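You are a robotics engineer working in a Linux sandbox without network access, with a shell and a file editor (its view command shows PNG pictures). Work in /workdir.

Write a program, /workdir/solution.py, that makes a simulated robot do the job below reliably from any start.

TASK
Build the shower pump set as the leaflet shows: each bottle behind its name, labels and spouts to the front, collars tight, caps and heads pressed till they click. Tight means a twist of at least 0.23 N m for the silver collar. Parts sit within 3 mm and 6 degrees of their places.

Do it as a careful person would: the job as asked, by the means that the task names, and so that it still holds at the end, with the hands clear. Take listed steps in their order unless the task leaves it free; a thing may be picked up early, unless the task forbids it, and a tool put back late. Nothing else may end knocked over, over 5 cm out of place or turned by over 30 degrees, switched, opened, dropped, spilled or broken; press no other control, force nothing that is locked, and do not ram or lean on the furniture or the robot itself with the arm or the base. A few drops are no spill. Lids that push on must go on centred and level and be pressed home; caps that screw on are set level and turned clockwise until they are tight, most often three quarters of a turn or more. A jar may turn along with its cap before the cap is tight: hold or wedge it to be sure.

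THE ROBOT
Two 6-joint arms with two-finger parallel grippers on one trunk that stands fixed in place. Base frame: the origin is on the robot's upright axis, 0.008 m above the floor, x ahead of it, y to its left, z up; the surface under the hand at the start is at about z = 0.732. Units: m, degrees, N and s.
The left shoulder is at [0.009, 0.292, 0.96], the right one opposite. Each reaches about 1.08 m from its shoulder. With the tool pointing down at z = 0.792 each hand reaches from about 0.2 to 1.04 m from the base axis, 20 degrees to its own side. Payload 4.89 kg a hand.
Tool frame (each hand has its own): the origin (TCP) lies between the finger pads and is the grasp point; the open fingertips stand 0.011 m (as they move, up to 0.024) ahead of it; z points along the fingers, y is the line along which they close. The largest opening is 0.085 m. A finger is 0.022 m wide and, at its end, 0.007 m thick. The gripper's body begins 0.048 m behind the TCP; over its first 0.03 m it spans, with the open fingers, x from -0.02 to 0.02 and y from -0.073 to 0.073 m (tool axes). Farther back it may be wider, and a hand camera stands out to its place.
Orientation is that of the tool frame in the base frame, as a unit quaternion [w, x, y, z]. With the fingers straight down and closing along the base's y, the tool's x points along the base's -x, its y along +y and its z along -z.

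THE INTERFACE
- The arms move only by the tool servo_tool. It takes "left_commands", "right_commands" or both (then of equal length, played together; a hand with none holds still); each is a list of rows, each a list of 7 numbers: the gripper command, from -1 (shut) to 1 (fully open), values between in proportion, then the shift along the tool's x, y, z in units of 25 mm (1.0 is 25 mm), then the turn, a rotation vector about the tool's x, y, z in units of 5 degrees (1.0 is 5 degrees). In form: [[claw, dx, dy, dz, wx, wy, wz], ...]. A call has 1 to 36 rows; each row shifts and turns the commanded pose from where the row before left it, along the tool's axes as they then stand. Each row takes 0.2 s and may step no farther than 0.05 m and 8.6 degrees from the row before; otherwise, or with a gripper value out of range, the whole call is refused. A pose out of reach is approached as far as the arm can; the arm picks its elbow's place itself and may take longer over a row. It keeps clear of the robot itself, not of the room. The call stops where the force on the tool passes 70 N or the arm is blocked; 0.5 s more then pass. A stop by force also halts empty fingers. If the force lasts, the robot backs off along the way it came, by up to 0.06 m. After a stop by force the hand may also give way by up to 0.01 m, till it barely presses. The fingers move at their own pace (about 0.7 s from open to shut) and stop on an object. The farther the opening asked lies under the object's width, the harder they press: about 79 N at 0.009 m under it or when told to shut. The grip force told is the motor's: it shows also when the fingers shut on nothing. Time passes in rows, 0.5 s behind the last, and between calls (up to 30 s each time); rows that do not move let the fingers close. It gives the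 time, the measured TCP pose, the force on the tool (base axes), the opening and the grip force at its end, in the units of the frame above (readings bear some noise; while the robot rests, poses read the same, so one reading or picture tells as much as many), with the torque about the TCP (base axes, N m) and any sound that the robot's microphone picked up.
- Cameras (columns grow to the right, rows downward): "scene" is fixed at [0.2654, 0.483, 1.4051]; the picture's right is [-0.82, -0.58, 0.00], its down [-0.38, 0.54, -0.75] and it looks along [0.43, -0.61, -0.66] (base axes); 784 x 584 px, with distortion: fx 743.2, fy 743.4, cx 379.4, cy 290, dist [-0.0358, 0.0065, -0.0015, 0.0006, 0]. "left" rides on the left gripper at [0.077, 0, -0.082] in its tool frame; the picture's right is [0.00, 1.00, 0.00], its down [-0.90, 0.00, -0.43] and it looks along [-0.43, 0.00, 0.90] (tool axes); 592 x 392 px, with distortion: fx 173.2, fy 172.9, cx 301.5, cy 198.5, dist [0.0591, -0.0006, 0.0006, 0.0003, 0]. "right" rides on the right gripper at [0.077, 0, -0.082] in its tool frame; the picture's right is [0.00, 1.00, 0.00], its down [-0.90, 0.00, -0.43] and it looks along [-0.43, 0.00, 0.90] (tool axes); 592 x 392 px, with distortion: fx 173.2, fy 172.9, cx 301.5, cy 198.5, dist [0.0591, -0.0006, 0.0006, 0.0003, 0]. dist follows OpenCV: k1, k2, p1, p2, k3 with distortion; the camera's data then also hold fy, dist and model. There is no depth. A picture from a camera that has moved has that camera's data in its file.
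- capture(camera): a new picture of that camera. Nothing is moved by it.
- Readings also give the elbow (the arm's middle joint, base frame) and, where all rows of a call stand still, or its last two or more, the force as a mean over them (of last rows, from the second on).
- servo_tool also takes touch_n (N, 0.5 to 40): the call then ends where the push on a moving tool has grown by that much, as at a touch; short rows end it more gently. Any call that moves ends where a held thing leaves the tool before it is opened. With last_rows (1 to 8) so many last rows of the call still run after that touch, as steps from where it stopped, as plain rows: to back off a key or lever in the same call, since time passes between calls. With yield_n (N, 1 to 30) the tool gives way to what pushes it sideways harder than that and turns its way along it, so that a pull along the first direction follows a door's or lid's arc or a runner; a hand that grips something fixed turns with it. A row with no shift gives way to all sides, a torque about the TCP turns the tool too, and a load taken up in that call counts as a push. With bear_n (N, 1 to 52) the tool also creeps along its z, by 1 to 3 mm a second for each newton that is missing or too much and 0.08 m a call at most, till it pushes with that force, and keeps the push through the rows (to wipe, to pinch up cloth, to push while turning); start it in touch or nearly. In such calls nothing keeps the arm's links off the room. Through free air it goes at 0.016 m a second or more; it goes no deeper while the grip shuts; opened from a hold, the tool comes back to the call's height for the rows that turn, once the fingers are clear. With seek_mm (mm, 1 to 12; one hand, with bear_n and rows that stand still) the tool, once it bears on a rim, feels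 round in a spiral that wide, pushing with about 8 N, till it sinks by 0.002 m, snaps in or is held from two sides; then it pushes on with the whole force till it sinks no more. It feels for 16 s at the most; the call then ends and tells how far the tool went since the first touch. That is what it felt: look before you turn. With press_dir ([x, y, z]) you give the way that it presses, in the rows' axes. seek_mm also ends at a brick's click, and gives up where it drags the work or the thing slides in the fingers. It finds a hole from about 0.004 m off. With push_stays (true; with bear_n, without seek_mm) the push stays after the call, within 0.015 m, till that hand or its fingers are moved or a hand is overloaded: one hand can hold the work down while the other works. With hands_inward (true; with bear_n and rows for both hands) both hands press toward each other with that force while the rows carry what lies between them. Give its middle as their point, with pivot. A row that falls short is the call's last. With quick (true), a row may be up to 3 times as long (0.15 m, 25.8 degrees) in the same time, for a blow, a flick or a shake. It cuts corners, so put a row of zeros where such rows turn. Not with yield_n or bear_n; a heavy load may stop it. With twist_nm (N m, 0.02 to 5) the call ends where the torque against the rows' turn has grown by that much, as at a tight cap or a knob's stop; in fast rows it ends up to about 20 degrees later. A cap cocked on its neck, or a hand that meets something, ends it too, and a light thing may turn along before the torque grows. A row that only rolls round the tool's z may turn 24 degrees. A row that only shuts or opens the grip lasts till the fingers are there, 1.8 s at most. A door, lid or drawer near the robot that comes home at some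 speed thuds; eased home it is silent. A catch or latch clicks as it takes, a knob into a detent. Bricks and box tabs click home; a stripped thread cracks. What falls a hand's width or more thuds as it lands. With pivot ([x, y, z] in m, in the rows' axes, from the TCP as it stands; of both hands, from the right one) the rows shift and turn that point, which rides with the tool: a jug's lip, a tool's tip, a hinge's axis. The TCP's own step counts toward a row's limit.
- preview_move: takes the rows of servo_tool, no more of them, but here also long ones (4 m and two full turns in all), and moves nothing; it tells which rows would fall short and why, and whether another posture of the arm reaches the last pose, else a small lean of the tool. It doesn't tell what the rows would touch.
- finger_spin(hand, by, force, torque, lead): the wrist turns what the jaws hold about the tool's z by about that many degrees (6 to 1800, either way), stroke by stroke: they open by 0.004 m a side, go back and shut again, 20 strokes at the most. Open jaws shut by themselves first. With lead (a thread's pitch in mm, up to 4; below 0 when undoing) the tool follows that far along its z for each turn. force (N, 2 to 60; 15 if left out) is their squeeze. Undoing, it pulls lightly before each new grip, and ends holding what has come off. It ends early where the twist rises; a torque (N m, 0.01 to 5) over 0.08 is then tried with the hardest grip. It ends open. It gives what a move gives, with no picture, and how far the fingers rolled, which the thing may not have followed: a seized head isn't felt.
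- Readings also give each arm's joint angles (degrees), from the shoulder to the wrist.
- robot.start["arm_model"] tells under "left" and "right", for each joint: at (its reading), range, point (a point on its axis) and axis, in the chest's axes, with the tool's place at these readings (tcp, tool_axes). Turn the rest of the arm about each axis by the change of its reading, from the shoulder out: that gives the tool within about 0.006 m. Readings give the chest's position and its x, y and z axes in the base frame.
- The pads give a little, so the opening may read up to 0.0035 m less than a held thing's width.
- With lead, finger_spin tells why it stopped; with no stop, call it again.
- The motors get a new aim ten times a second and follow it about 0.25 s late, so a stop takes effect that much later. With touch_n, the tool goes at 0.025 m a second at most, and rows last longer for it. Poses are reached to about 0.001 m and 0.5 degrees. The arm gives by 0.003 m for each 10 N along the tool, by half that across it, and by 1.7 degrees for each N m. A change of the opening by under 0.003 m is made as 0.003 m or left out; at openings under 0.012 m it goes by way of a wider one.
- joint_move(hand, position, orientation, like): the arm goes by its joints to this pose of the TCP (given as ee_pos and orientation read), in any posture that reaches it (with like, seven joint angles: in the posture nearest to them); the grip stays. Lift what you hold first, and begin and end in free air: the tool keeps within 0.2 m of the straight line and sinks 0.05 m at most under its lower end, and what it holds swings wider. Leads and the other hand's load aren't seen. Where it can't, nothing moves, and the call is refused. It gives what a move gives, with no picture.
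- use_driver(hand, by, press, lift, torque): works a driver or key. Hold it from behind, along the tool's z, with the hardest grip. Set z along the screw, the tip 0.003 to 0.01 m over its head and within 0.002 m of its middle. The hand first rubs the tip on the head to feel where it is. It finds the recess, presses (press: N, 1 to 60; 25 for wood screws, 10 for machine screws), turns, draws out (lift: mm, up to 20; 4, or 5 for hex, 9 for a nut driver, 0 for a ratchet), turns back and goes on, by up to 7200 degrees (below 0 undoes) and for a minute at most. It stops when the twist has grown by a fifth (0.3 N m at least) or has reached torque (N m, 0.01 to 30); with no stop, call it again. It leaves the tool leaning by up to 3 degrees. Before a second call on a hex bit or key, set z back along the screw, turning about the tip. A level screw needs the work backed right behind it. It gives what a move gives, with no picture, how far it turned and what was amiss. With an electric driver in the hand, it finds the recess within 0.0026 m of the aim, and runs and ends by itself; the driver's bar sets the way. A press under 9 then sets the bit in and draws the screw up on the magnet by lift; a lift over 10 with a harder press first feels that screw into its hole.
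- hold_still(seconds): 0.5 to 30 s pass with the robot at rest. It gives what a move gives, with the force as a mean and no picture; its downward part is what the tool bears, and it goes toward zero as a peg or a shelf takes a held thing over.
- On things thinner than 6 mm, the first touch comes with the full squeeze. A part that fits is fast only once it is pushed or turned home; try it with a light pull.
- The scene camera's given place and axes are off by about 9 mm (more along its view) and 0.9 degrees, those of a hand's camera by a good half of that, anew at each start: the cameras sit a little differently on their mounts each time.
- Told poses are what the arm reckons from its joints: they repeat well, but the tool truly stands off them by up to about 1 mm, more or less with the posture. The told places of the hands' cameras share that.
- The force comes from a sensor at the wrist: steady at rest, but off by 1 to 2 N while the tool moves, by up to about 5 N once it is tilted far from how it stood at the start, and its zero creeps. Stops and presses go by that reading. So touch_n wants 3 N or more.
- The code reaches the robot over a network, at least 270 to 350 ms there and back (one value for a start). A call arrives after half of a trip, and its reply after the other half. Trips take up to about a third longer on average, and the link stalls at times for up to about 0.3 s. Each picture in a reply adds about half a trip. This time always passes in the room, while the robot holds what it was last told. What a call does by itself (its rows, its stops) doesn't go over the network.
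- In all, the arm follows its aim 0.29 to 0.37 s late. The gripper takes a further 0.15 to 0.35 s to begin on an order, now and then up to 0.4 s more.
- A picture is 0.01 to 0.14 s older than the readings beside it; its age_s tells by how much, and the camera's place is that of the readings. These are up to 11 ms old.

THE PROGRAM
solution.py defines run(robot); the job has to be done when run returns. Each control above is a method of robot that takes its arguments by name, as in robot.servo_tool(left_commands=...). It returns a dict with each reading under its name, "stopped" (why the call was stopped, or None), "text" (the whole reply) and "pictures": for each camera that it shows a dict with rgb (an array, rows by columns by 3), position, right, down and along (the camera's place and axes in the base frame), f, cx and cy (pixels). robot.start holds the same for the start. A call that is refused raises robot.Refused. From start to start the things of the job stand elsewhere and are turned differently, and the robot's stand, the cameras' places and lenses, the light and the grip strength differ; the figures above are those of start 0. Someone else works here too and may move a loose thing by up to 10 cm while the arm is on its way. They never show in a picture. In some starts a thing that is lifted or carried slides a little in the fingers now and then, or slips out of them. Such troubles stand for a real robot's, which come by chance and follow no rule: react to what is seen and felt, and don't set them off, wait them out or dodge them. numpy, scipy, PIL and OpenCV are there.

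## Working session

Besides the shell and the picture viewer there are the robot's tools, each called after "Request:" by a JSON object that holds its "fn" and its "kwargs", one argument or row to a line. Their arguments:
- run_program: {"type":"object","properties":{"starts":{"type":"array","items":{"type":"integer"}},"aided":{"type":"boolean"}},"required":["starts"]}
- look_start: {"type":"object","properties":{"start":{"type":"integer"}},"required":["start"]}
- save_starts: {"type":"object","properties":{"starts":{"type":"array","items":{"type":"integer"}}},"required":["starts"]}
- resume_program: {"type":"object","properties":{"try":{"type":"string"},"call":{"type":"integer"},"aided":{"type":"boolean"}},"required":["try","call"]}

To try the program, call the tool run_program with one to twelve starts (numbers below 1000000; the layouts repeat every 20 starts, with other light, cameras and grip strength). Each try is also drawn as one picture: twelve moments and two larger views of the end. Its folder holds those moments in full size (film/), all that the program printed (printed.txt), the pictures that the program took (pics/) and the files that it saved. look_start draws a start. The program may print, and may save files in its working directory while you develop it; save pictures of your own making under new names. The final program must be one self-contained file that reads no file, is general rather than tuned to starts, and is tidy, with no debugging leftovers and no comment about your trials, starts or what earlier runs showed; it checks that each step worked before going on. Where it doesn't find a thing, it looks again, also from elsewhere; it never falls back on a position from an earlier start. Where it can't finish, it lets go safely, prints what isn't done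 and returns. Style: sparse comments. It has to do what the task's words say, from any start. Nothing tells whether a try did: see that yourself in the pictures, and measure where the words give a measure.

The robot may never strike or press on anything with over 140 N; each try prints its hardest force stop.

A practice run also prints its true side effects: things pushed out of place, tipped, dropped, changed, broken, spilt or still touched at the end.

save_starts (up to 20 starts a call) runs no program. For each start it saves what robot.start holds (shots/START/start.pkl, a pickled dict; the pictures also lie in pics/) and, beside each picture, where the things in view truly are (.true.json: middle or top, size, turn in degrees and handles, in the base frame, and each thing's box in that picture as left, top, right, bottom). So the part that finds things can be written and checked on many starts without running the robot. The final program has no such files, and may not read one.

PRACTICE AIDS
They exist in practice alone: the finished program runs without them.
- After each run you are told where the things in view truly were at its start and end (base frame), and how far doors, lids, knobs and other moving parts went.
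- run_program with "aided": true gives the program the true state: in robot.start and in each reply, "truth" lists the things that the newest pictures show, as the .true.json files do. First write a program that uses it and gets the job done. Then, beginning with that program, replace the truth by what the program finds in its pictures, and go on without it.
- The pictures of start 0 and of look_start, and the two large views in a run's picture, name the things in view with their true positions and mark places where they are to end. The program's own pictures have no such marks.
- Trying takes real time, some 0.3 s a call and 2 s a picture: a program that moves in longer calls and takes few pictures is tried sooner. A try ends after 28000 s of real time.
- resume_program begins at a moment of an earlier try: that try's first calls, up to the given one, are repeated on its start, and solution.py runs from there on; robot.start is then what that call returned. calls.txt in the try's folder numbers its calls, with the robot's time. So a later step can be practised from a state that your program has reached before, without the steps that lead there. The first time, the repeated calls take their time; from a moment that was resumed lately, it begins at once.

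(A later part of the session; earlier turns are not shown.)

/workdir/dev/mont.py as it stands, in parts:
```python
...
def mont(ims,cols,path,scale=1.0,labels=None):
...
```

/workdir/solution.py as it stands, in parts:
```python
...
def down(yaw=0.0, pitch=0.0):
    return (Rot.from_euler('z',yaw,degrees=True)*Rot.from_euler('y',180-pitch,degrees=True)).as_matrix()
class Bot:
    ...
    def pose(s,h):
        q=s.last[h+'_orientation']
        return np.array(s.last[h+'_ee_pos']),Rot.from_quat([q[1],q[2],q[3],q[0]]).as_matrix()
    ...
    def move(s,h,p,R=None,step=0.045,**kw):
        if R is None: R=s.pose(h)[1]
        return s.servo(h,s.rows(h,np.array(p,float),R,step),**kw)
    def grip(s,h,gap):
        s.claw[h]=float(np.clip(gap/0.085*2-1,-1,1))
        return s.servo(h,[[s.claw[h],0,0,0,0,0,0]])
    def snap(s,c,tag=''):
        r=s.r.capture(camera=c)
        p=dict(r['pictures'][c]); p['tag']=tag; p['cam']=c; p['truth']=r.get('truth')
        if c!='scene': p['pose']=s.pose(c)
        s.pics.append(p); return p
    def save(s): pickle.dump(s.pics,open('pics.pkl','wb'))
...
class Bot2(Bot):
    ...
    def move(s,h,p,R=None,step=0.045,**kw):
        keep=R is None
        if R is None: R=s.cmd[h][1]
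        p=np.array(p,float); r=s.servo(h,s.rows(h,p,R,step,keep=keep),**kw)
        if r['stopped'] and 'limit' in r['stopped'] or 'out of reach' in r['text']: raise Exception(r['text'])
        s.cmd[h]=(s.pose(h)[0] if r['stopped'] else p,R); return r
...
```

```bash
cd /workdir; cat solution.py; for s in 21 22 23 33 36; do echo == $s; cat runs/015_start$s/log.txt; done
```

```text
import numpy as np, pickle, time
from scipy.spatial.transform import Rotation as Rot
def down(yaw=0.0, pitch=0.0):
    return (Rot.from_euler('z',yaw,degrees=True)*Rot.from_euler('y',180-pitch,degrees=True)).as_matrix()
class Bot:
    def __init__(s,robot):
        s.r=robot; s.last=robot.start; s.claw={'left':1.0,'right':1.0}; s.pics=[]
    def pose(s,h):
        q=s.last[h+'_orientation']
        return np.array(s.last[h+'_ee_pos']),Rot.from_quat([q[1],q[2],q[3],q[0]]).as_matrix()
    def rows(s,h,p,R,step=0.045,turn=8.0):
        p0,R0=s.pose(h)
        rv=Rot.from_matrix(R0.T@R).as_rotvec()
        n=max(1,int(np.ceil(np.linalg.norm(p-p0)/step)),int(np.ceil(np.degrees(np.linalg.norm(rv))/turn)))
        out=[]
        for i in range(n):
            Ri=R0@Rot.from_rotvec(rv*i/n).as_matrix()
            out.append([s.claw[h]]+list(Ri.T@(p-p0)/n/0.025)+list(np.degrees(rv)/n/5))
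        return [[float(v) for v in r] for r in out]
    def servo(s,h,rows,**kw):
        for i in range(0,len(rows),36):
            s.last=s.r.servo_tool(**{h+'_commands':rows[i:i+36]},**kw)
            if s.last['stopped']: print('STOP',s.last['stopped']); break
        return s.last
    def move(s,h,p,R=None,step=0.045,**kw):
        if R is None: R=s.pose(h)[1]
        return s.servo(h,s.rows(h,np.array(p,float),R,step),**kw)
    def grip(s,h,gap):
        s.claw[h]=float(np.clip(gap/0.085*2-1,-1,1))
        return s.servo(h,[[s.claw[h],0,0,0,0,0,0]])
    def snap(s,c,tag=''):
        r=s.r.capture(camera=c)
        p=dict(r['pictures'][c]); p['tag']=tag; p['cam']=c; p['truth']=r.get('truth')
        if c!='scene': p['pose']=s.pose(c)
        s.pics.append(p); return p
    def save(s): pickle.dump(s.pics,open('pics.pkl','wb'))
    def show(s,h,tag=''):
        l=s.last
        print(tag,'t',l['t'],'p',l[h+'_ee_pos'],'F',l[h+'_contact_force'],'T',l[h+'_ft_torque'],'gap',l[h+'_finger_gap'],l[h+'_finger_force'],'|',' / '.join(x for x in l['text'].split('\n') if not x.startswith(('left_','right_','chest','t:'))))
def tip(g): return 0.024-0.05715+np.sqrt(0.05715**2-(g/2-0.0058)**2)
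class Bot2(Bot):
    def __init__(s,robot):
        super().__init__(robot); s.cmd={h:s.pose(h) for h in ('left','right')}
        for h in s.cmd:
            g=s.last[h+'_finger_gap']-(0.004 if s.last[h+'_finger_force']>5 else 0); s.claw[h]=float(np.clip(g/0.085*2-1,-1,1))
    def rows(s,h,p,R,step=0.045,turn=8.0,keep=False):
        p0,R0=s.pose(h)
        if keep: R=R0
        rv=Rot.from_matrix(R0.T@R).as_rotvec()
        n=max(1,int(np.ceil(np.linalg.norm(p-p0)/step)),int(np.ceil(np.degrees(np.linalg.norm(rv))/turn)))
        return [[float(v) for v in [s.claw[h]]+list((R0@Rot.from_rotvec(rv*i/n).as_matrix()).T@(p-p0)/n/0.025)+list(np.degrees(rv)/n/5)] for i in range(n)]
    def move(s,h,p,R=None,step=0.045,**kw):
        keep=R is None
        if R is None: R=s.cmd[h][1]
        p=np.array(p,float); r=s.servo(h,s.rows(h,p,R,step,keep=keep),**kw)
        if r['stopped'] and 'limit' in r['stopped'] or 'out of reach' in r['text']: raise Exception(r['text'])
        s.cmd[h]=(s.pose(h)[0] if r['stopped'] else p,R); return r
    def servo(s,h,rows,**kw):
        for i in range(0,len(rows),36):
            s.last=s.r.servo_tool(**{h+'_commands':rows[i:i+36]},**kw)
            if s.last['stopped']: break
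        return s.last
    def fine(s,h,p,R,reach=0.02):
        p=np.array(p,float); s.move(h,p,R)
        for i in range(6):
            q,Q=s.pose(h); e=p+R[:,2]*reach-q-Q[:,2]*reach
            if np.linalg.norm(e[:2])<0.0004 and abs(e[2])<0.0008: break
            s.move(h,q+0.8*e)
    def bear(s,h,n,rows=2,**kw):
        s.servo(h,[[s.claw[h],0,0,0,0,0,0]]*rows,bear_n=n,**kw); s.cmd[h]=(s.pose(h)[0],s.cmd[h][1])
    def up(s,h,z): s.move(h,[*s.pose(h)[0][:2],z],step=0.02)
    def show(s,h,tag=''):
        l=s.last
        print(tag,'t',l['t'],'p',l[h+'_ee_pos'],'F',l[h+'_contact_force'],'T',l[h+'_ft_torque'],'gap',l[h+'_finger_gap'],l[h+'_finger_force'],'|',' / '.join(x for x in l['text'].split('\n') if not x.startswith(('left_','right_','chest','t:')) and 'joints allow' not in x).replace("; the commanded pose now lies on the row's line, as far along as the tool got",''))
def run(robot):
    b=Bot2(robot); t0=time.time(); log=open('log.txt','w')
    for x,y,yaw in ((.52,-.03,0),(.52,.14,80),(.76,.14,80),(.78,-.02,0),(.76,-.2,-80),(.52,-.2,-80)):
        L=b.rows('left',np.array([x,y+.22,1.02]),down(yaw)); R=b.rows('right',np.array([x,y-.22,1.02]),down(yaw)); n=max(len(L),len(R))+1; z=[[1,0,0,0,0,0,0]]
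        b.last=robot.servo_tool(left_commands=L+z*(n-len(L)),right_commands=R+z*(n-len(R)))
        if b.last['stopped'] or 'out of reach' in b.last['text']: print(b.last['text'])
        b.snap('left'); b.snap('right')
    b.save(); t1=time.time()
    def near(n,xy): return min((t for t in b.last['truth'] if t['name']==n),key=lambda t:np.linalg.norm(np.array(t['centre'])[:len(xy)]-xy))
    def rel(h,n,tag):
        p,R=b.pose(h); t=near(n,p); print(n,tag,b.last['t'],(R.T@(t['centre']-p)*1e3).round(0),t['yaw'],t['tilt'],p[2],b.last[h+'_finger_gap'],b.last['stopped'],b.last.get('heard'),file=log,flush=True)
    T=[t for p in b.pics for t in p['truth']]
    try:
      for h,o,n,w,zt in (('right','left','black pump head',.022,.004),('left','right','silver collar',.032,.004),('left','right','bamboo top plate',.046,.002),('left','right','shampoo refill bottle',.024,.106)):
        t=min((t for t in T if t['name']==n),key=lambda t:t['centre'][0]); s=[t for t in T if t['name']=='pump stand'][0]['size'][0]/.25
        if t['centre'][0]>.87: continue
        if abs(b.pose(o)[0][1])<.6: b.move(o,[.38,.62 if o=='left' else -.62,1.08],down())
        def goal(t):
            a=np.radians(t['yaw']); xy=np.array(t['centre'][:2]); yaw=0
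            if 'head' in n: xy+=.018*np.array([-np.sin(a),np.cos(a)]); yaw=(t['yaw']+180)%180-90
            if 'plate' in n: yaw=(t['yaw']+90)%180-90
            return xy,yaw
        xy,yaw=goal(t); z=t['foot_top_z'][0]+zt*s+tip(w*s); b.claw[h]=(w+.02)/.085*2-1
        b.move(h,[*xy,.98],down(yaw)); b.move(h,[*xy,z+.05],down(yaw)); b.snap(h,'hover '+n)
        b.move(h,[*xy,z],down(yaw),step=.005,touch_n=6); rel(h,n,'down')
        if np.linalg.norm(goal(near(n,xy))[0]-xy)>.004: print('MOVED',n); b.up(h,.98); continue
        b.grip(h,w*s-.007); rel(h,n,'grip'); b.snap(h,'grip '+n)
        for k,p in enumerate(([*xy,z+.16],[xy[0]-.1,xy[1]-.15,z+.16],[*xy,z+.16],[*xy,z+.03])):
            b.move(h,p,down(yaw),step=.03); rel(h,n,k)
            if b.last['stopped']: print('LOST',n); break
            if k==2: b.snap(h,'held '+n)
        else: b.move(h,[*xy,z],step=.004,touch_n=4)
        b.grip(h,w+.02); b.up(h,.98); rel(h,n,'end')
    except Exception as e: print('EXC',str(e)[-200:])
    b.save(); print(round(t1-t0),round(time.time()-t1))
== 21
black pump head down 35.4 [18. -0. 18.] -70.0 0 0.7726 0.042 None None
black pump head grip 37.9 [18.  0. 18.] -70.0 0 0.7725 0.0216 None None
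black pump head 0 40.5 [17.  0. 18.] -70.0 0 0.9325 0.0216 None None
black pump head 1 42.9 [17. -0. 18.] -70.0 1 0.9321 0.0216 None None
black pump head 2 45.3 [17.  0. 18.] -70.0 1 0.9328 0.0216 None None
black pump head 3 47.7 [18.  0. 18.] -71.0 1 0.8035 0.0216 None None
black pump head end 55.3 [ 18.  -1. 225.] -71.0 0 0.9799 0.0423 None None
silver collar down 67.6 [-0. -1. 19.] 19.0 0 0.7717 0.0524 None None
silver collar grip 69.4 [-0. -0. 19.] 17.0 0 0.7718 0.0305 None None
silver collar 0 72.1 [-1.  0. 18.] 17.0 0 0.9321 0.0305 None None
silver collar 1 74.5 [-1. -0. 19.] 17.0 0 0.9316 0.0305 None None
silver collar 2 76.9 [-0.  0. 19.] 17.0 0 0.9326 0.0305 None None
silver collar 3 79.4 [-1. -0. 19.] 17.0 0 0.8026 0.0305 None None
silver collar end 87.0 [  1.  -0. 227.] 16.0 0 0.9799 0.0529 None None
shampoo refill bottle down 94.1 [-1. -0. 67.] -120.0 0 0.8727 0.0445 None None
shampoo refill bottle grip 95.9 [-1.  0. 66.] -120.0 0 0.8725 0.0235 None None
shampoo refill bottle 0 98.5 [-1. -0. 66.] -120.0 0 1.0326 0.0235 None None
shampoo refill bottle 1 100.7 [-2.  0. 66.] -120.0 1 1.0319 0.0235 None None
shampoo refill bottle 2 102.9 [-1.  0. 66.] -120.0 0 1.0331 0.0235 None None
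shampoo refill bottle 3 105.4 [-1.  0. 66.] -120.0 0 0.9029 0.0235 None None
shampoo refill bottle end 111.8 [ -1.   1. 174.] -120.0 0 0.98 0.0445 None None
== 22
black pump head down 35.7 [18.  1. 18.] -117.0 0 0.7777 0.0423 None None
black pump head grip 38.1 [18.  1. 18.] -117.0 0 0.7779 0.0228 None None
black pump head 0 40.7 [18.  0. 18.] -118.0 0 0.9376 0.0228 None None
black pump head 1 42.9 [19. -0. 18.] -117.0 0 0.9377 0.0228 None None
black pump head 2 45.0 [18.  0. 17.] -117.0 0 0.9374 0.0228 None None
black pump head 3 47.5 [18. -0. 17.] -117.0 0 0.808 0.0228 None None
black pump head end 54.8 [ 17.   1. 221.] -117.0 0 0.9804 0.0417 None None
silver collar down 67.0 [ 0. -0. 19.] -102.0 0 0.777 0.0525 None None
silver collar grip 69.3 [ 0. -0. 19.] -102.0 0 0.7771 0.0324 None None
silver collar 0 72.0 [ 0. -0. 19.] -102.0 0 0.937 0.0324 None None
silver collar 1 74.2 [-0. -0. 19.] -102.0 1 0.9373 0.0324 None None
silver collar 2 76.6 [ 0.  1. 18.] -102.0 1 0.9375 0.0324 None None
silver collar 3 79.1 [-0.  1. 19.] -102.0 0 0.8067 0.0324 None None
silver collar end 86.5 [ -1.   1. 223.] -102.0 0 0.9806 0.0525 None None
bamboo top plate down 94.0 [ 1.  0. 18.] -134.0 0 0.7728 0.0663 None None
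bamboo top plate grip 96.4 [ 0.  0. 18.] -134.0 0 0.7729 0.048 None None
bamboo top plate 0 99.0 [-0.  0. 18.] -134.0 1 0.9335 0.048 None None
bamboo top plate 1 101.4 [ 0. -1. 18.] -134.0 0 0.9326 0.048 None None
bamboo top plate 2 103.7 [-0.  0. 18.] -134.0 0 0.9335 0.048 None None
bamboo top plate 3 106.2 [ 0. -1. 18.] -134.0 0 0.8029 0.048 None None
bamboo top plate end 113.5 [ -1.  -1. 224.] -134.0 0 0.9789 0.066 None None
shampoo refill bottle down 121.1 [-0. -0. 69.] -87.0 0 0.8844 0.0441 None None
shampoo refill bottle grip 123.5 [-0. -0. 70.] -87.0 0 0.8845 0.0249 None None
shampoo refill bottle 0 126.1 [ 0. -0. 70.] -87.0 0 1.0443 0.0249 None None
shampoo refill bottle 1 128.4 [ 0. -0. 70.] -87.0 1 1.0448 0.0249 None None
shampoo refill bottle 2 130.6 [ 0.  0. 70.] -87.0 0 1.0449 0.0249 None None
shampoo refill bottle 3 133.0 [ 0.  0. 69.] -87.0 0 0.9145 0.0249 None None
shampoo refill bottle end 139.1 [  0.   0. 165.] -87.0 0 0.9796 0.0447 None None
== 23
black pump head down 36.7 [17.  0. 18.] -81.0 0 0.7737 0.042 None None
black pump head grip 39.3 [17.  0. 18.] -81.0 0 0.7736 0.0232 None None
black pump head 0 42.1 [17.  0. 17.] -81.0 0 0.9341 0.0232 None None
black pump head 1 44.3 [17.  0. 18.] -81.0 0 0.933 0.0232 None None
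black pump head 2 46.8 [18.  1. 17.] -81.0 0 0.9343 0.0232 None None
black pump head 3 49.5 [18.  0. 18.] -81.0 1 0.8037 0.0232 None None
black pump head end 57.2 [ 18.   0. 224.] -81.0 0 0.9799 0.042 None None
silver collar down 70.7 [ 0. -0. 19.] -88.0 0 0.7733 0.0524 None None
silver collar grip 73.2 [ 0.  0. 19.] -88.0 0 0.7734 0.0336 None None
silver collar 0 77.0 [ 0.  0. 20.] -88.0 0 0.9327 0.0336 None None
silver collar 1 79.4 [ 0.  0. 19.] -88.0 0 0.9325 0.0336 None None
silver collar 2 81.9 [ 0. -0. 19.] -87.0 0 0.9335 0.0336 None None
silver collar 3 84.5 [ 1.  0. 20.] -88.0 0 0.8035 0.0336 None None
silver collar end 92.3 [ -1.   1. 226.] -88.0 0 0.98 0.0524 None None
bamboo top plate down 101.3 [-0. -0. 18.] 99.0 0 0.7691 0.0664 None None
bamboo top plate grip 103.8 [-0. -0. 18.] 99.0 0 0.7691 0.0484 None None
bamboo top plate 0 106.7 [-1.  0. 18.] 99.0 1 0.9294 0.0484 None None
bamboo top plate 1 109.2 [ 0. -0. 19.] 99.0 0 0.9288 0.0484 None None
bamboo top plate 2 111.4 [ 0. -0. 19.] 99.0 0 0.9296 0.0484 None None
bamboo top plate 3 114.1 [ 0. -1. 19.] 99.0 0 0.7996 0.0484 None None
bamboo top plate end 121.9 [ -0.  -1. 230.] 99.0 0 0.9807 0.0664 None None
shampoo refill bottle down 130.4 [ 1.  1. 70.] -96.0 0 0.8814 0.0445 None None
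shampoo refill bottle grip 133.0 [ 1.  1. 70.] -96.0 1 0.8813 0.0249 None None
shampoo refill bottle 0 135.8 [ 1.  0. 70.] -96.0 1 1.0408 0.0249 None None
shampoo refill bottle 1 138.3 [ 1.  0. 71.] -96.0 1 1.0396 0.0249 None None
shampoo refill bottle 2 140.6 [ 1.  1. 70.] -97.0 1 1.0407 0.0249 None None
shampoo refill bottle 3 143.2 [ 2.  1. 70.] -97.0 1 0.9109 0.0249 None None
shampoo refill bottle end 149.6 [  2.   1. 169.] -97.0 0 0.9799 0.0437 None None
== 33
black pump head down 34.8 [18.  0. 18.] -125.0 0 0.7643 0.0423 None None
black pump head grip 36.6 [19.  0. 18.] -125.0 0 0.7642 0.0208 None None
black pump head 0 39.3 [19. -0. 18.] -125.0 1 0.9246 0.0208 None None
black pump head 1 41.6 [19. -0. 18.] -125.0 1 0.9248 0.0208 None None
black pump head 2 44.0 [18. -0. 18.] -126.0 0 0.9236 0.0208 None None
black pump head 3 46.5 [19. -0. 18.] -125.0 0 0.7948 0.0208 None None
black pump head end 54.0 [ 20.   2. 234.] -125.0 0 0.9797 0.0423 None None
silver collar down 68.0 [ 1.  1. 20.] -62.0 0 0.7638 0.0524 None None
silver collar grip 70.4 [ 1.  1. 20.] -62.0 0 0.7639 0.03 None None
silver collar 0 73.1 [ 0.  1. 19.] -62.0 1 0.9244 0.03 None None
silver collar 1 75.5 [ 1. -0. 19.] -62.0 0 0.9233 0.03 None None
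silver collar 2 77.8 [ 1.  0. 20.] -62.0 0 0.924 0.03 None None
silver collar 3 80.3 [ 0. -0. 19.] -62.0 0 0.7935 0.03 None None
silver collar end 87.6 [  2.  -2. 235.] -62.0 0 0.9793 0.052 None None
bamboo top plate down 96.0 [-0.  1. 19.] 72.0 0 0.7613 0.066 None None
bamboo top plate grip 97.7 [-0. -0. 20.] 72.0 0 0.7616 0.0432 None None
bamboo top plate 0 100.5 [ 0.  0. 19.] 72.0 1 0.9204 0.0432 None None
bamboo top plate 1 102.8 [ 1.  0. 20.] 72.0 0 0.9207 0.0432 None None
bamboo top plate 2 105.2 [ 0. -0. 20.] 72.0 0 0.9207 0.0432 None None
bamboo top plate 3 107.7 [-0. -0. 20.] 72.0 1 0.7902 0.0432 None None
bamboo top plate end 115.0 [  0.  -0. 239.] 72.0 0 0.9806 0.066 None None
shampoo refill bottle down 123.0 [ 0.  1. 65.] -109.0 0 0.8596 0.0444 None None
shampoo refill bottle grip 124.8 [ 0.  1. 64.] -109.0 0 0.8591 0.022 None None
shampoo refill bottle 0 127.5 [ 1.  1. 63.] -109.0 0 1.0204 0.022 None None
shampoo refill bottle 1 129.9 [ 1.  0. 64.] -109.0 1 1.0199 0.022 None None
shampoo refill bottle 2 132.3 [ 0.  0. 64.] -109.0 0 1.0212 0.022 None None
shampoo refill bottle 3 135.1 [-0.  1. 64.] -109.0 1 0.8899 0.022 None None
shampoo refill bottle end 141.4 [  0.   1. 185.] -108.0 0 0.9796 0.044 None None
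== 36
black pump head down 37.3 [18. -0. 17.] -86.0 0 0.7694 0.0425 None None
black pump head grip 39.9 [19. -0. 18.] -86.0 0 0.7695 0.0224 None None
black pump head 0 42.7 [18. -1. 18.] -85.0 0 0.9296 0.0224 None None
black pump head 1 45.1 [18. -0. 18.] -85.0 0 0.9297 0.0224 None None
black pump head 2 47.3 [19.  0. 18.] -86.0 0 0.9297 0.0224 None None
black pump head 3 50.0 [19. -0. 18.] -86.0 0 0.7996 0.0224 None None
black pump head end 57.6 [ 18.  -0. 228.] -86.0 0 0.9799 0.0425 None None
silver collar down 73.1 [-62.  33.  18.] -61.0 0 0.7676 0.0524 None None
bamboo top plate down 85.7 [-0. -1. 18.] -66.0 0 0.7647 0.0664 None None
bamboo top plate grip 87.7 [-1.  0. 18.] -66.0 0 0.765 0.0469 None None
bamboo top plate 0 90.7 [-0. -0. 18.] -66.0 0 0.9256 0.0469 None None
bamboo top plate 1 93.1 [-0. -0. 18.] -66.0 0 0.9247 0.0469 None None
bamboo top plate 2 95.5 [ 0. -1. 18.] -66.0 0 0.9246 0.0469 None None
bamboo top plate 3 98.1 [-0. -1. 18.] -66.0 0 0.795 0.0469 None None
bamboo top plate end 105.7 [  0.  -0. 233.] -66.0 0 0.9798 0.0669 None None
shampoo refill bottle down 113.8 [ 0. -1. 68.] -87.0 0 0.8735 0.0449 None None
shampoo refill bottle grip 116.5 [ 0. -0. 68.] -87.0 0 0.8735 0.0244 None None
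shampoo refill bottle 0 119.4 [-1. -0. 68.] -88.0 0 1.0339 0.0244 None None
shampoo refill bottle 1 121.8 [ 0. -0. 69.] -87.0 0 1.0326 0.0244 None None
shampoo refill bottle 2 124.0 [-1.  0. 68.] -87.0 0 1.0351 0.0244 None None
shampoo refill bottle 3 126.7 [-0. -1. 69.] -87.0 0 0.9035 0.0244 None None
shampoo refill bottle end 133.1 [ -1.  -1. 175.] -87.0 0 0.9802 0.044 None None
```

```bash
cd /workdir; python3 - <<'E'
import re,glob,numpy as np
for f in sorted(glob.glob('runs/015*/log.txt')):
    d={}
    for l in open(f):
        m=re.match(r'(.*) (\S+) ([\d.]+) \[(.*)\] (\S+) (\S+)',l)
        if m.group(2) in('down','end'): continue
        d.setdefault(m.group(1),[]).append([float(x) for x in m.group(4).split()]+[float(m.group(5)),float(m.group(6))])
    print(f[9:17],{k.split()[-1]:(np.ptp(np.array(v),axis=0)).astype(int).tolist() for k,v in d.items()})
E
cat dev/ba.py; cat dev/mont.py; cat tr.py; ls runs/015_start21 runs/015_start21/pics | head -30
```

```text
start21/ {'head': [1, 0, 0, 1, 1], 'collar': [1, 0, 1, 0, 0], 'bottle': [1, 0, 0, 0, 1]}
start22/ {'head': [1, 1, 1, 1, 0], 'collar': [0, 1, 1, 0, 1], 'plate': [0, 1, 0, 0, 1], 'bottle': [0, 0, 1, 0, 1]}
start23/ {'head': [1, 1, 1, 0, 1], 'collar': [1, 0, 1, 1, 0], 'plate': [1, 1, 1, 0, 1], 'bottle': [1, 1, 1, 1, 0]}
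start25/ {'head': [1, 0, 0, 1, 1], 'collar': [0, 1, 0, 1, 0], 'plate': [0, 1, 1, 0, 1], 'bottle': [0, 0, 1, 1, 1]}
start26/ {'head': [91, 157, 140, 0, 0], 'collar': [1, 0, 1, 1, 1], 'plate': [1, 1, 1, 0, 1]}
start27/ {'head': [1, 1, 0, 1, 0], 'collar': [1, 1, 1, 0, 0], 'plate': [1, 1, 1, 0, 1]}
start29/ {'head': [1, 0, 0, 0, 0], 'collar': [1, 0, 1, 1, 0], 'plate': [1, 0, 1, 0, 0], 'bottle': [0, 1, 1, 0, 1]}
start31/ {'head': [1, 1, 1, 0, 0], 'collar': [0, 1, 0, 1, 1], 'plate': [0, 1, 1, 0, 0], 'bottle': [1, 0, 0, 0, 0]}
start33/ {'head': [1, 0, 0, 1, 1], 'collar': [1, 1, 1, 0, 1], 'plate': [1, 0, 1, 0, 1], 'bottle': [1, 1, 1, 0, 1]}
start34/ {'head': [1, 1, 1, 0, 1], 'collar': [0, 0, 1, 1, 0], 'plate': [1, 0, 0, 0, 0]}
start36/ {'head': [1, 1, 0, 1, 0], 'plate': [1, 1, 0, 0, 0], 'bottle': [1, 1, 1, 1, 0]}
start39/ {'head': [0, 1, 0, 0, 0], 'collar': [0, 1, 0, 0, 0], 'plate': [1, 1, 1, 1, 0]}
import pickle,cv2,numpy as np,itertools,time
from scipy.spatial.transform import Rotation as Rot
from scipy.optimize import least_squares
class V:
    def __init__(s,p,c=np.zeros(6)):
        s.p=p; s.rgb=p['rgb']; s.K=np.array([[p['f'],0,p['cx']],[0,p['fy'],p['cy']],[0,0,1]]); s.d=np.array(p['dist'])
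        u,_,vt=np.linalg.svd(np.array([p['right'],p['down'],p['along']]).T); s.R0=u@vt; s.C0=np.array(p['position']); s.set(c)
    def set(s,c):
        s.C=s.C0+s.R0@c[:3]; s.R=s.R0@Rot.from_rotvec(c[3:6]).as_matrix()
    def proj(s,X):
        q=(X-s.C)@s.R; z=np.maximum(q[...,2],1e-3); x=q[...,0]/z;y=q[...,1]/z; r=np.minimum(x*x+y*y,9);k1,k2,p1,p2,k3=s.d
        g=1+k1*r+k2*r*r
        return np.stack([s.K[0,0]*(x*g+2*p1*x*y+p2*(r+2*x*x))+s.K[0,2],s.K[1,1]*(y*g+p1*(r+2*y*y)+2*p2*x*y)+s.K[1,2]],-1)
    def rays(s,uv,K=None,d=None):
        n=cv2.undistortPointsIter(np.array(uv,float).reshape(-1,1,2),s.K if K is None else K,s.d if d is None else d,None,None,(3,30,1e-6)).reshape(-1,2)
        n=np.c_[n,np.ones(len(n))]; return n/np.linalg.norm(n,axis=1)[:,None]
    def plane(s,o,ex,ey,nx,ny,interp=cv2.INTER_CUBIC):
        X=np.array(o)+np.arange(nx)[None,:,None]*np.array(ex)+np.arange(ny)[:,None,None]*np.array(ey)
        uv=s.proj(X).astype(np.float32); return cv2.remap(s.rgb,uv,None,interp),uv
def feats(v,z=0.745):
    st=0.0012;n=600
    im,uv=v.plane([v.C[0]-n*st/2,v.C[1]+n*st/2,z],[st,0,0],[0,-st,0],n,n)
    m=(uv[...,0]>4)&(uv[...,0]<588)&(uv[...,1]>4)&(uv[...,1]<222)
    g=cv2.cvtColor(im,cv2.COLOR_RGB2GRAY)
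    k,d=cv2.SIFT_create(1500,contrastThreshold=0.01).detectAndCompute(g,m.astype(np.uint8))
    xy=np.array([a.pt for a in k]); X=np.c_[v.C[0]-n*st/2+xy[:,0]*st,v.C[1]+n*st/2-xy[:,1]*st,np.full(len(xy),z)]
    return v.proj(X),d,X
def calib(vs,intr=False):
    F=[feats(v) for v in vs]; A=[]
    for i,j in itertools.combinations(range(len(vs)),2):
        ms=cv2.BFMatcher().knnMatch(F[i][1],F[j][1],k=2)
        for a,b in ms:
            if a.distance<0.75*b.distance and np.linalg.norm(F[i][2][a.queryIdx]-F[j][2][a.trainIdx])<0.05: A.append((i,j,*F[i][0][a.queryIdx],*F[j][0][a.trainIdx]))
    A=np.array(A); I=A[:,0].astype(int);J=A[:,1].astype(int)
    def res(c,pts=False):
        K=vs[0].K.copy();d=vs[0].d.copy()
        if intr: K[0,0]*=1+c[6];K[1,1]*=1+c[6];K[0,2]+=c[7]*100;K[1,2]+=c[8]*100;d[0]+=c[9]
        for v in vs:v.set(c)
        R=np.array([v.R for v in vs]);C=np.array([v.C for v in vs])
        a=np.einsum('nij,nj->ni',R[I],vs[0].rays(A[:,2:4],K,d));b=np.einsum('nij,nj->ni',R[J],vs[0].rays(A[:,4:6],K,d))
        t=C[J]-C[I]; t0=t.copy(); t/=np.linalg.norm(t,axis=1)[:,None]
        e=(np.cross(a,b)*t).sum(1)/np.sqrt((np.cross(a,t)**2).sum(1)+(np.cross(b,t)**2).sum(1))*173
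        if pts:
            n=np.cross(a,b); l=(np.cross(t0,b)*n).sum(1)/(n*n).sum(1); return (C[I]+a*l[:,None])[abs(e)<0.5]
        return e
    c=np.zeros(10 if intr else 6)
    for f in (3,1,0.3): o=least_squares(res,c,loss='cauchy',f_scale=f,x_scale=0.01); c=o.x
    e=res(c); Z=res(c,True)[:,2]; h,b=np.histogram(Z,np.arange(.71,.78,.001)); z=b[h.argmax()]
    print(len(e),'med',np.median(abs(e)).round(3),'t',(c[:3]*1e3).round(2),'r',np.degrees(c[3:6]).round(2),c[6:].round(4),'z',np.median(Z[abs(Z-z)<.003]).round(4))
    return c
if __name__=='__main__':
    P=pickle.load(open('geo0.pkl','rb')); out={}
    for h,ids in (('right',range(21)),('left',range(21,33))):
        ids=[i for i in ids if i not in (17,29,30)]
        calib([V(P[i]) for i in ids],True)
        out[h]=calib([V(P[i]) for i in ids])
        calib([V(P[i]) for i in ids[:7]])
    calib([V(P[i]) for i in (0,3,5,9)]);calib([V(P[i]) for i in (21,22,23,27)])
    pickle.dump(out,open('cal0.pkl','wb'))
    for i in (0,3,5,9,21,22,27):
        p,R=P[i]['pose'];v=V(P[i]);print(R.T@(v.C-p), (R.T@v.R).round(4).ravel())
import cv2,numpy as np
def mont(ims,cols,path,scale=1.0,labels=None):
    ims=[cv2.resize(np.ascontiguousarray(i),None,fx=scale,fy=scale,interpolation=cv2.INTER_AREA if scale<1 else cv2.INTER_CUBIC) for i in ims]
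    h=max(i.shape[0] for i in ims); w=max(i.shape[1] for i in ims)
    rows=-(-len(ims)//cols); M=np.zeros((rows*h,cols*w,3),np.uint8)
    for k,i in enumerate(ims):
        if i.ndim==2: i=np.dstack([i]*3)
        M[k//cols*h:k//cols*h+i.shape[0],k%cols*w:k%cols*w+i.shape[1]]=i
        cv2.putText(M,str(labels[k] if labels else k),(k%cols*w+3,k//cols*h+16),0,0.5,(255,0,0),2 if not labels else 1)
    cv2.imwrite(path,M[...,::-1])
import json,glob,pickle
def truth(s):
    d={}
    out=[]
    for c in ['scene','left','right']:
        for t in json.load(open(f'shots/{s}/pics/000_{c}.true.json'))['things']:
            k=(t['name'],tuple(t['centre']) if 'centre' in t else str(t))
            if k not in d: d[k]=1; out.append(t)
    return sorted(out,key=lambda t:t['name'])
if __name__=='__main__':
  for s in range(20):
    st=pickle.load(open(f'shots/{s}/start.pkl','rb'))
    print('---',s,st['left_ee_pos'],st['right_ee_pos'],st['pictures']['scene']['position'])
    if s<6:
      for t in truth(s): print({k:v for k,v in t.items() if k!='box'}.values())
runs/015_start21:
calls.txt
film
film.png
log.txt
pics
pics.pkl
printed.txt
solution.py

runs/015_start21/pics:
000_left.json
000_left.png
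000_right.json
000_right.png
000_scene.json
000_scene.png
002_left.json
002_left.png
003_right.json
003_right.png
006_left.json
006_left.png
007_right.json
007_right.png
009_left.json
009_left.png
010_right.json
010_right.png
013_left.json
```

```bash
cd /workdir; python3 - <<'E'
import pickle,sys,numpy as np
sys.path.insert(0,'dev')
from mont import mont
P=pickle.load(open('runs/015_start21/pics.pkl','rb'))
print({k:(v if k not in('rgb','truth') else '..') for k,v in P[0].items()})
print(P[0]['truth'][:3])
mont([p['rgb'] for p in P[:12]],3,'pics/m.png',1.0)
import cv2,scipy;print(cv2.__version__,scipy.__version__,np.__version__,sys.version)
E
```

```text
{'position': array([0.4424, 0.1896, 1.1008]), 'right': array([-1.e-04,  1.e+00,  1.e-04]), 'down': array([0.9032, 0.    , 0.4292]), 'along': array([ 4.292e-01,  1.000e-04, -9.032e-01]), 'f': 173.2, 'cx': 301.5, 'cy': 198.5, 'fy': 172.9, 'dist': array([ 0.0591, -0.0006,  0.0006,  0.0003,  0.    ]), 'model': 'radial', 'age_s': 0.041, 'rgb': '..', 'tag': '', 'cam': 'left', 'truth': '..', 'pose': (array([0.52  , 0.1899, 1.02  ]), array([[-1.,  0.,  0.],
       [ 0.,  1.,  0.],
       [ 0.,  0., -1.]]))}
[{'name': 'pump stand', 'centre': [0.817, -0.066, 0.812], 'size': [0.246, 0.13, 0.133], 'yaw': -76.0, 'tilt': 0, 'foot_top_z': [0.745, 0.878]}, {'name': 'black drip tray', 'centre': [0.649, 0.008, 0.754], 'size': [0.187, 0.041, 0.017], 'yaw': 92.0, 'tilt': 0, 'foot_top_z': [0.745, 0.762]}, {'name': 'drip grate', 'centre': [0.645, -0.263, 0.757], 'size': [0.178, 0.033, 0.024], 'yaw': -95.0, 'tilt': 0, 'foot_top_z': [0.745, 0.769]}]
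4.12.0 1.16.1 2.3.5 3.13.15 (main, Aug  5 2026, 12:25:43) [GCC 15.3.0]
```

View /workdir/pics/m.png

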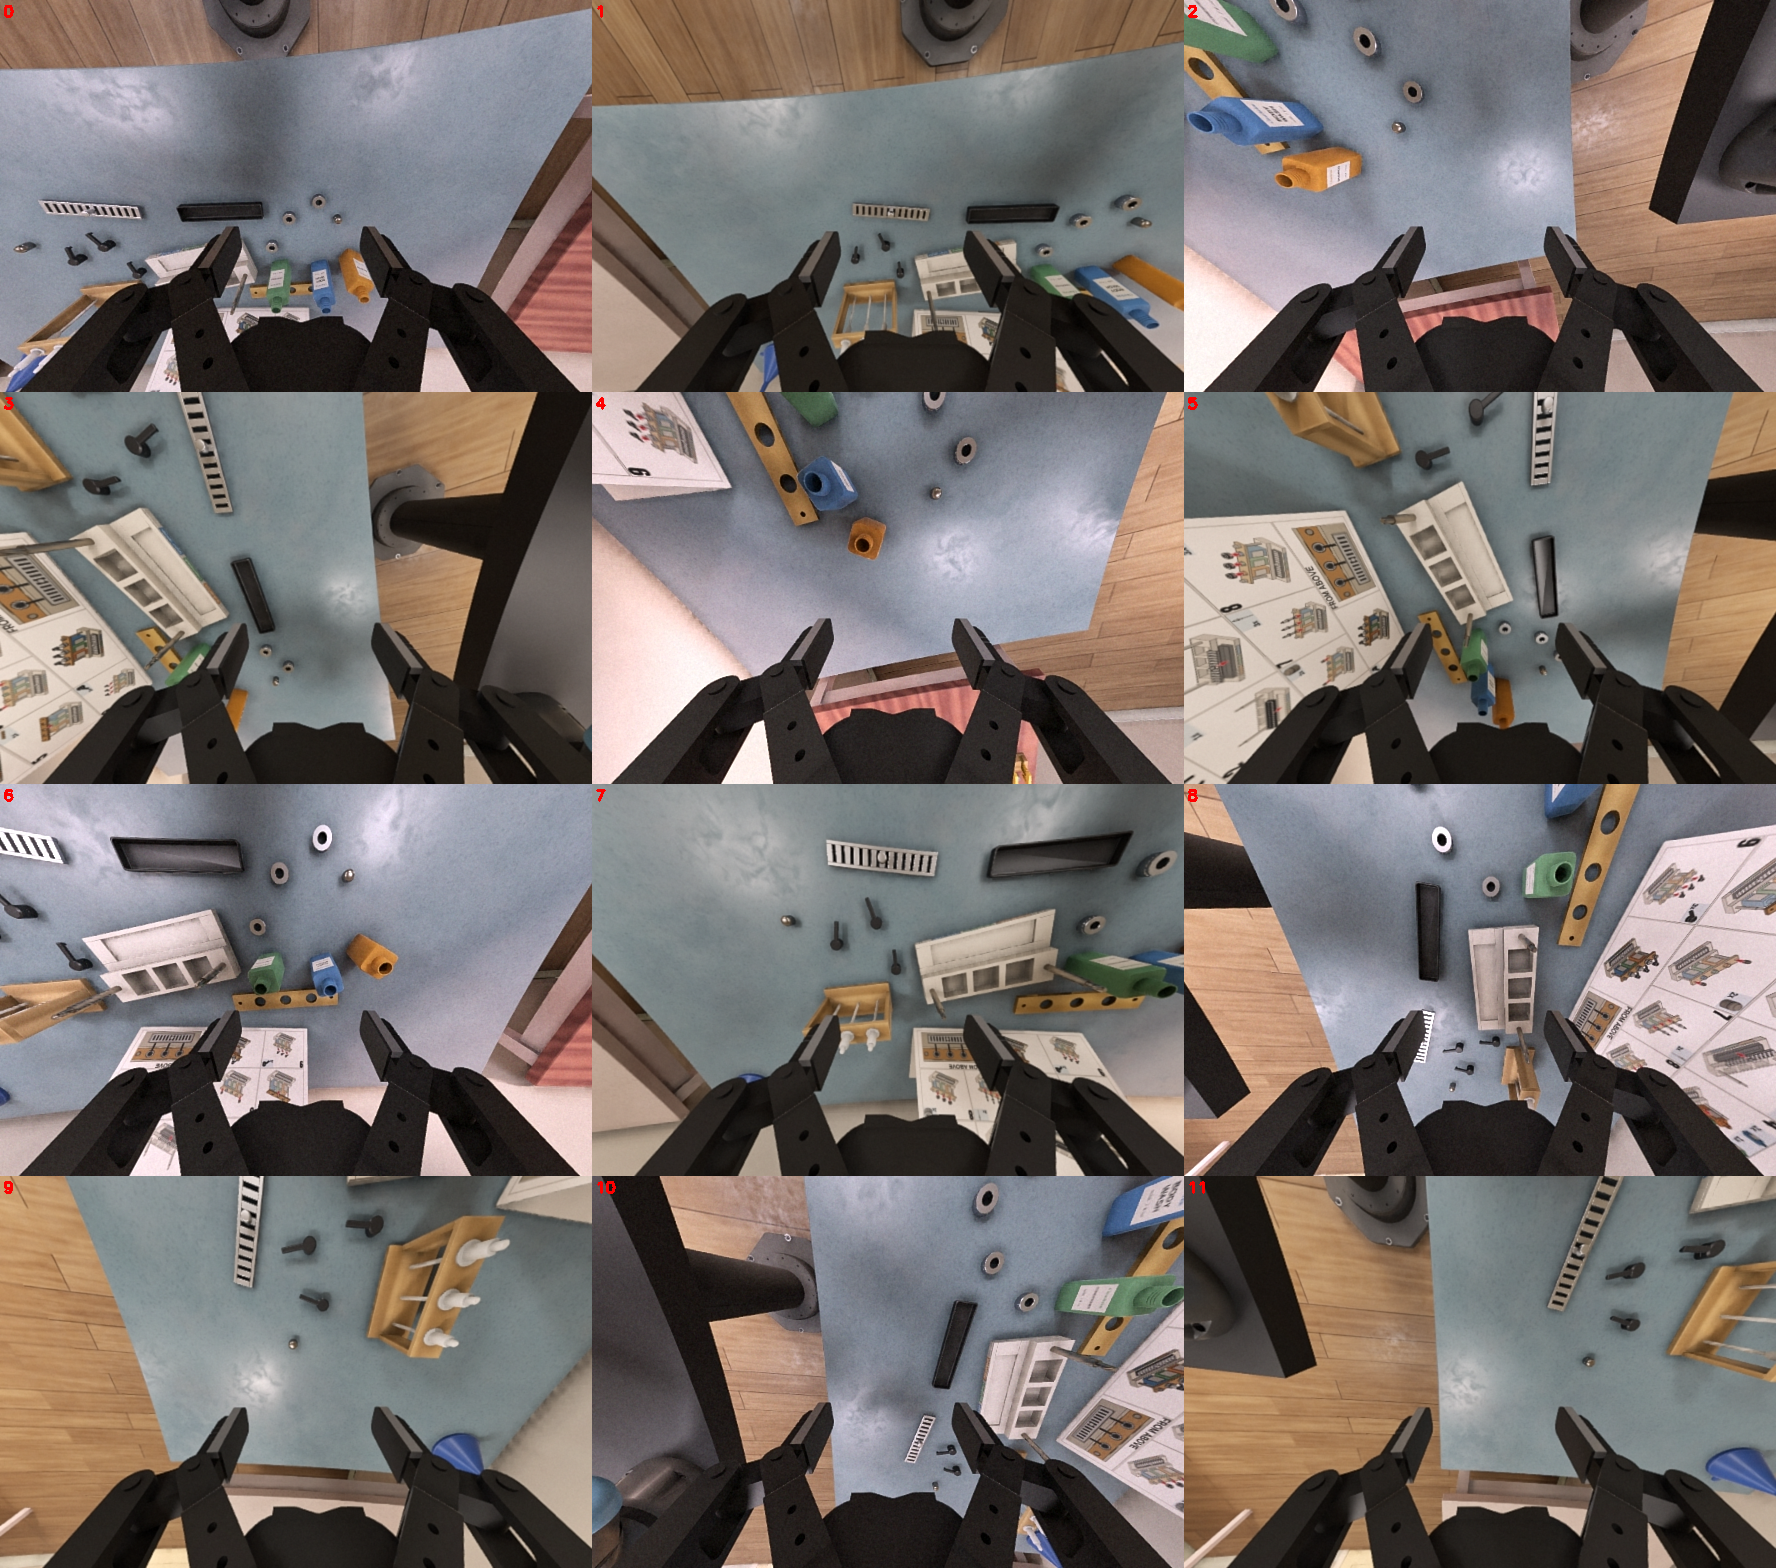

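```bash
cd /workdir; head -8 runs/015_start26/log.txt; cat runs/015_start26/printed.txt | head; python3 - <<'E'
import pickle,sys,numpy as np
sys.path.insert(0,'dev')
from mont import mont
P=pickle.load(open('runs/015_start26/pics.pkl','rb'))
mont([p['rgb'] for p in P[12:]],3,'pics/m.png',1.0,[p['tag'] for p in P[12:]])
for p in P[12:15]: print([(t['name'],t['centre']) for t in p['truth'] if 'head' in t['name']])
E
```

```text
black pump head down 34.4 [19. -0. 37.] -94.0 0 0.7975 0.0424 stopped in row 9 (right hand): the force on the tool changed by as much as was asked; the commanded pose now lies on the row's line, as far along as the tool got None
black pump head grip 36.1 [19. -0. 38.] -94.0 0 0.7976 0.0163 None None
black pump head 0 38.5 [ 18.   0. 178.] -94.0 0 0.9381 0.0163 None None
black pump head 1 40.8 [-72. 156. 178.] -94.0 0 0.9378 0.0163 None None
black pump head 2 43.2 [ 19.   1. 178.] -94.0 0 0.9377 0.0163 None None
black pump head 3 45.7 [17. -1. 48.] -94.0 0 0.8082 0.0163 None None
black pump head end 52.0 [ 18.  -2. 220.] -94.0 0 0.9804 0.0424 None None
silver collar down 63.6 [-0. -0. 19.] -107.0 0 0.7768 0.0525 None None
16 61
[('black pump head', [0.733, -0.226, 0.76]), ('black pump head', [0.708, -0.289, 0.76]), ('black pump head', [0.704, -0.345, 0.76])]
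[('black pump head', [0.733, -0.226, 0.76]), ('black pump head', [0.708, -0.289, 0.76]), ('black pump head', [0.704, -0.345, 0.76])]
[('black pump head', [0.733, -0.226, 0.76]), ('black pump head', [0.708, -0.289, 0.76]), ('black pump head', [0.704, -0.345, 0.76])]
```

View /workdir/pics/m.png

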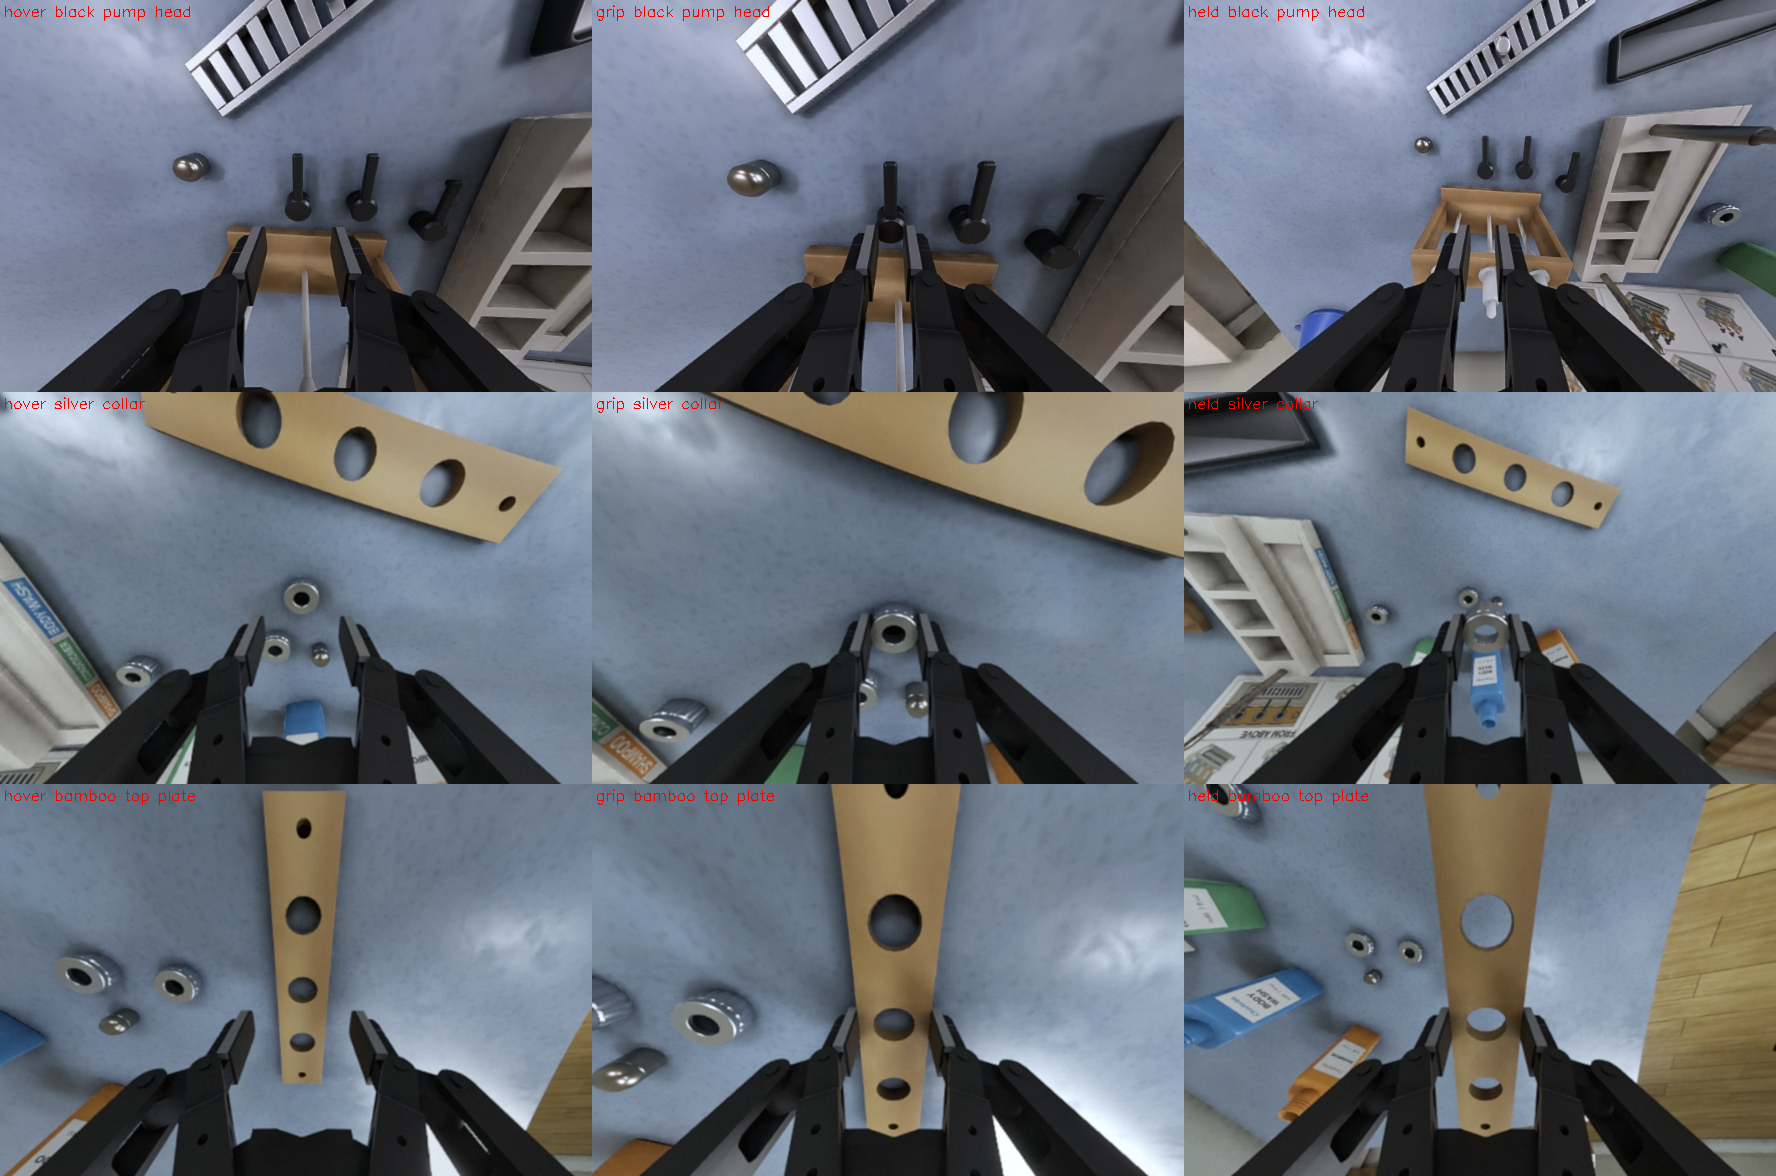

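```bash
cd /workdir; cp solution.py dev/survey1.py; python3 - <<'E'
s=open('dev/survey1.py').read()
s=s[:s.index('def run(robot):')]+'''
def run(robot):
    b=Bot2(robot); c=robot.start['pictures']['scene']
    u,_,vt=np.linalg.svd(np.array([c['right'],c['down'],c['along']]).T); M=u@vt; r,d,a=M.T
    p=np.array(c['position'])+.58*a+.11*d
    b.move('right',[.38,-.62,1.08],down())
    best=[]
    for x in (a,-a,r,-r):
        R=np.array([x,np.cross(d,x),d]).T; best.append((x[0],R))
    for _,R in sorted(best,key=lambda t:t[0])[:2]:
        b.move('left',p,R); b.move('left',p,R)
        for g in (.085,.045,.02):
            b.grip('left',g); b.snap('scene',str(g)); b.pics[-1]['pose']=b.pose('left'); b.pics[-1]['gap']=b.last['left_finger_gap']
    b.save()
'''
open('solution.py','w').write(s)
E
```

```text
(no output)
```

Request:
{"fn": "run_program", "kwargs": {
  "starts": [0],
  "aided": true
}}

```text
start 0: the program ran to its end; ended at 24 s after 17 calls; force stops 0; side effects: none; picture: runs/016_start0/film.png
truly, at the start (base frame, m): pump stand middle [0.683, -0.176, 0.8], turned -96.0 degrees; black drip tray middle [0.54, -0.152, 0.74], turned -97.0 degrees; drip grate middle [0.442, -0.186, 0.744], turned 110.0 degrees; shampoo refill bottle middle [0.758, 0.195, 0.795], turned -87.0 degrees; white pump middle [0.736, -0.392, 0.823], turned -115.0 degrees; conditioner refill bottle middle [0.761, -0.009, 0.795], turned -94.0 degrees; white pump middle [0.717, -0.433, 0.823], turned -115.0 degrees; body wash refill bottle middle [0.76, 0.1, 0.795], turned -128.0 degrees; white pump middle [0.698, -0.475, 0.823], turned -115.0 degrees; bamboo top plate middle [0.516, 0.093, 0.737], turned 120.0 degrees; silver collar middle [0.696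, 0.016, 0.74], turned -84.0 degrees; black pump head middle [0.567, -0.339, 0.742], turned -56.0 degrees; silver collar middle [0.644, 0.051, 0.74], turned -96.0 degrees; black pump head middle [0.543, -0.393, 0.742], turned -88.0 degrees; silver collar middle [0.672, 0.12, 0.74], turned 11.0 degrees; black pump head middle [0.582, -0.472, 0.742], turned -129.0 degrees
truly, at the end (base frame, m): pump stand middle [0.683, -0.176, 0.8], turned -96.0 degrees; black drip tray middle [0.54, -0.152, 0.74], turned -97.0 degrees; drip grate middle [0.442, -0.186, 0.744], turned 110.0 degrees; shampoo refill bottle middle [0.758, 0.195, 0.795], turned -87.0 degrees; white pump middle [0.736, -0.392, 0.823], turned -115.0 degrees; conditioner refill bottle middle [0.761, -0.009, 0.795], turned -94.0 degrees; white pump middle [0.717, -0.433, 0.823], turned -115.0 degrees; body wash refill bottle middle [0.76, 0.1, 0.795], turned -128.0 degrees; white pump middle [0.698, -0.475, 0.823], turned -115.0 degrees; bamboo top plate middle [0.516, 0.093, 0.737], turned 120.0 degrees; silver collar middle [0.696, 0.016, 0.74], turned -84.0 degrees; black pump head middle [0.567, -0.339, 0.742], turned -56.0 degrees; silver collar middle [0.644, 0.051, 0.74], turned -96.0 degrees; black pump head middle [0.543, -0.393, 0.742], turned -88.0 degrees; silver collar middle [0.672, 0.12, 0.74], turned 11.0 degrees; black pump head middle [0.582, -0.472, 0.742], turned -129.0 degrees
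```

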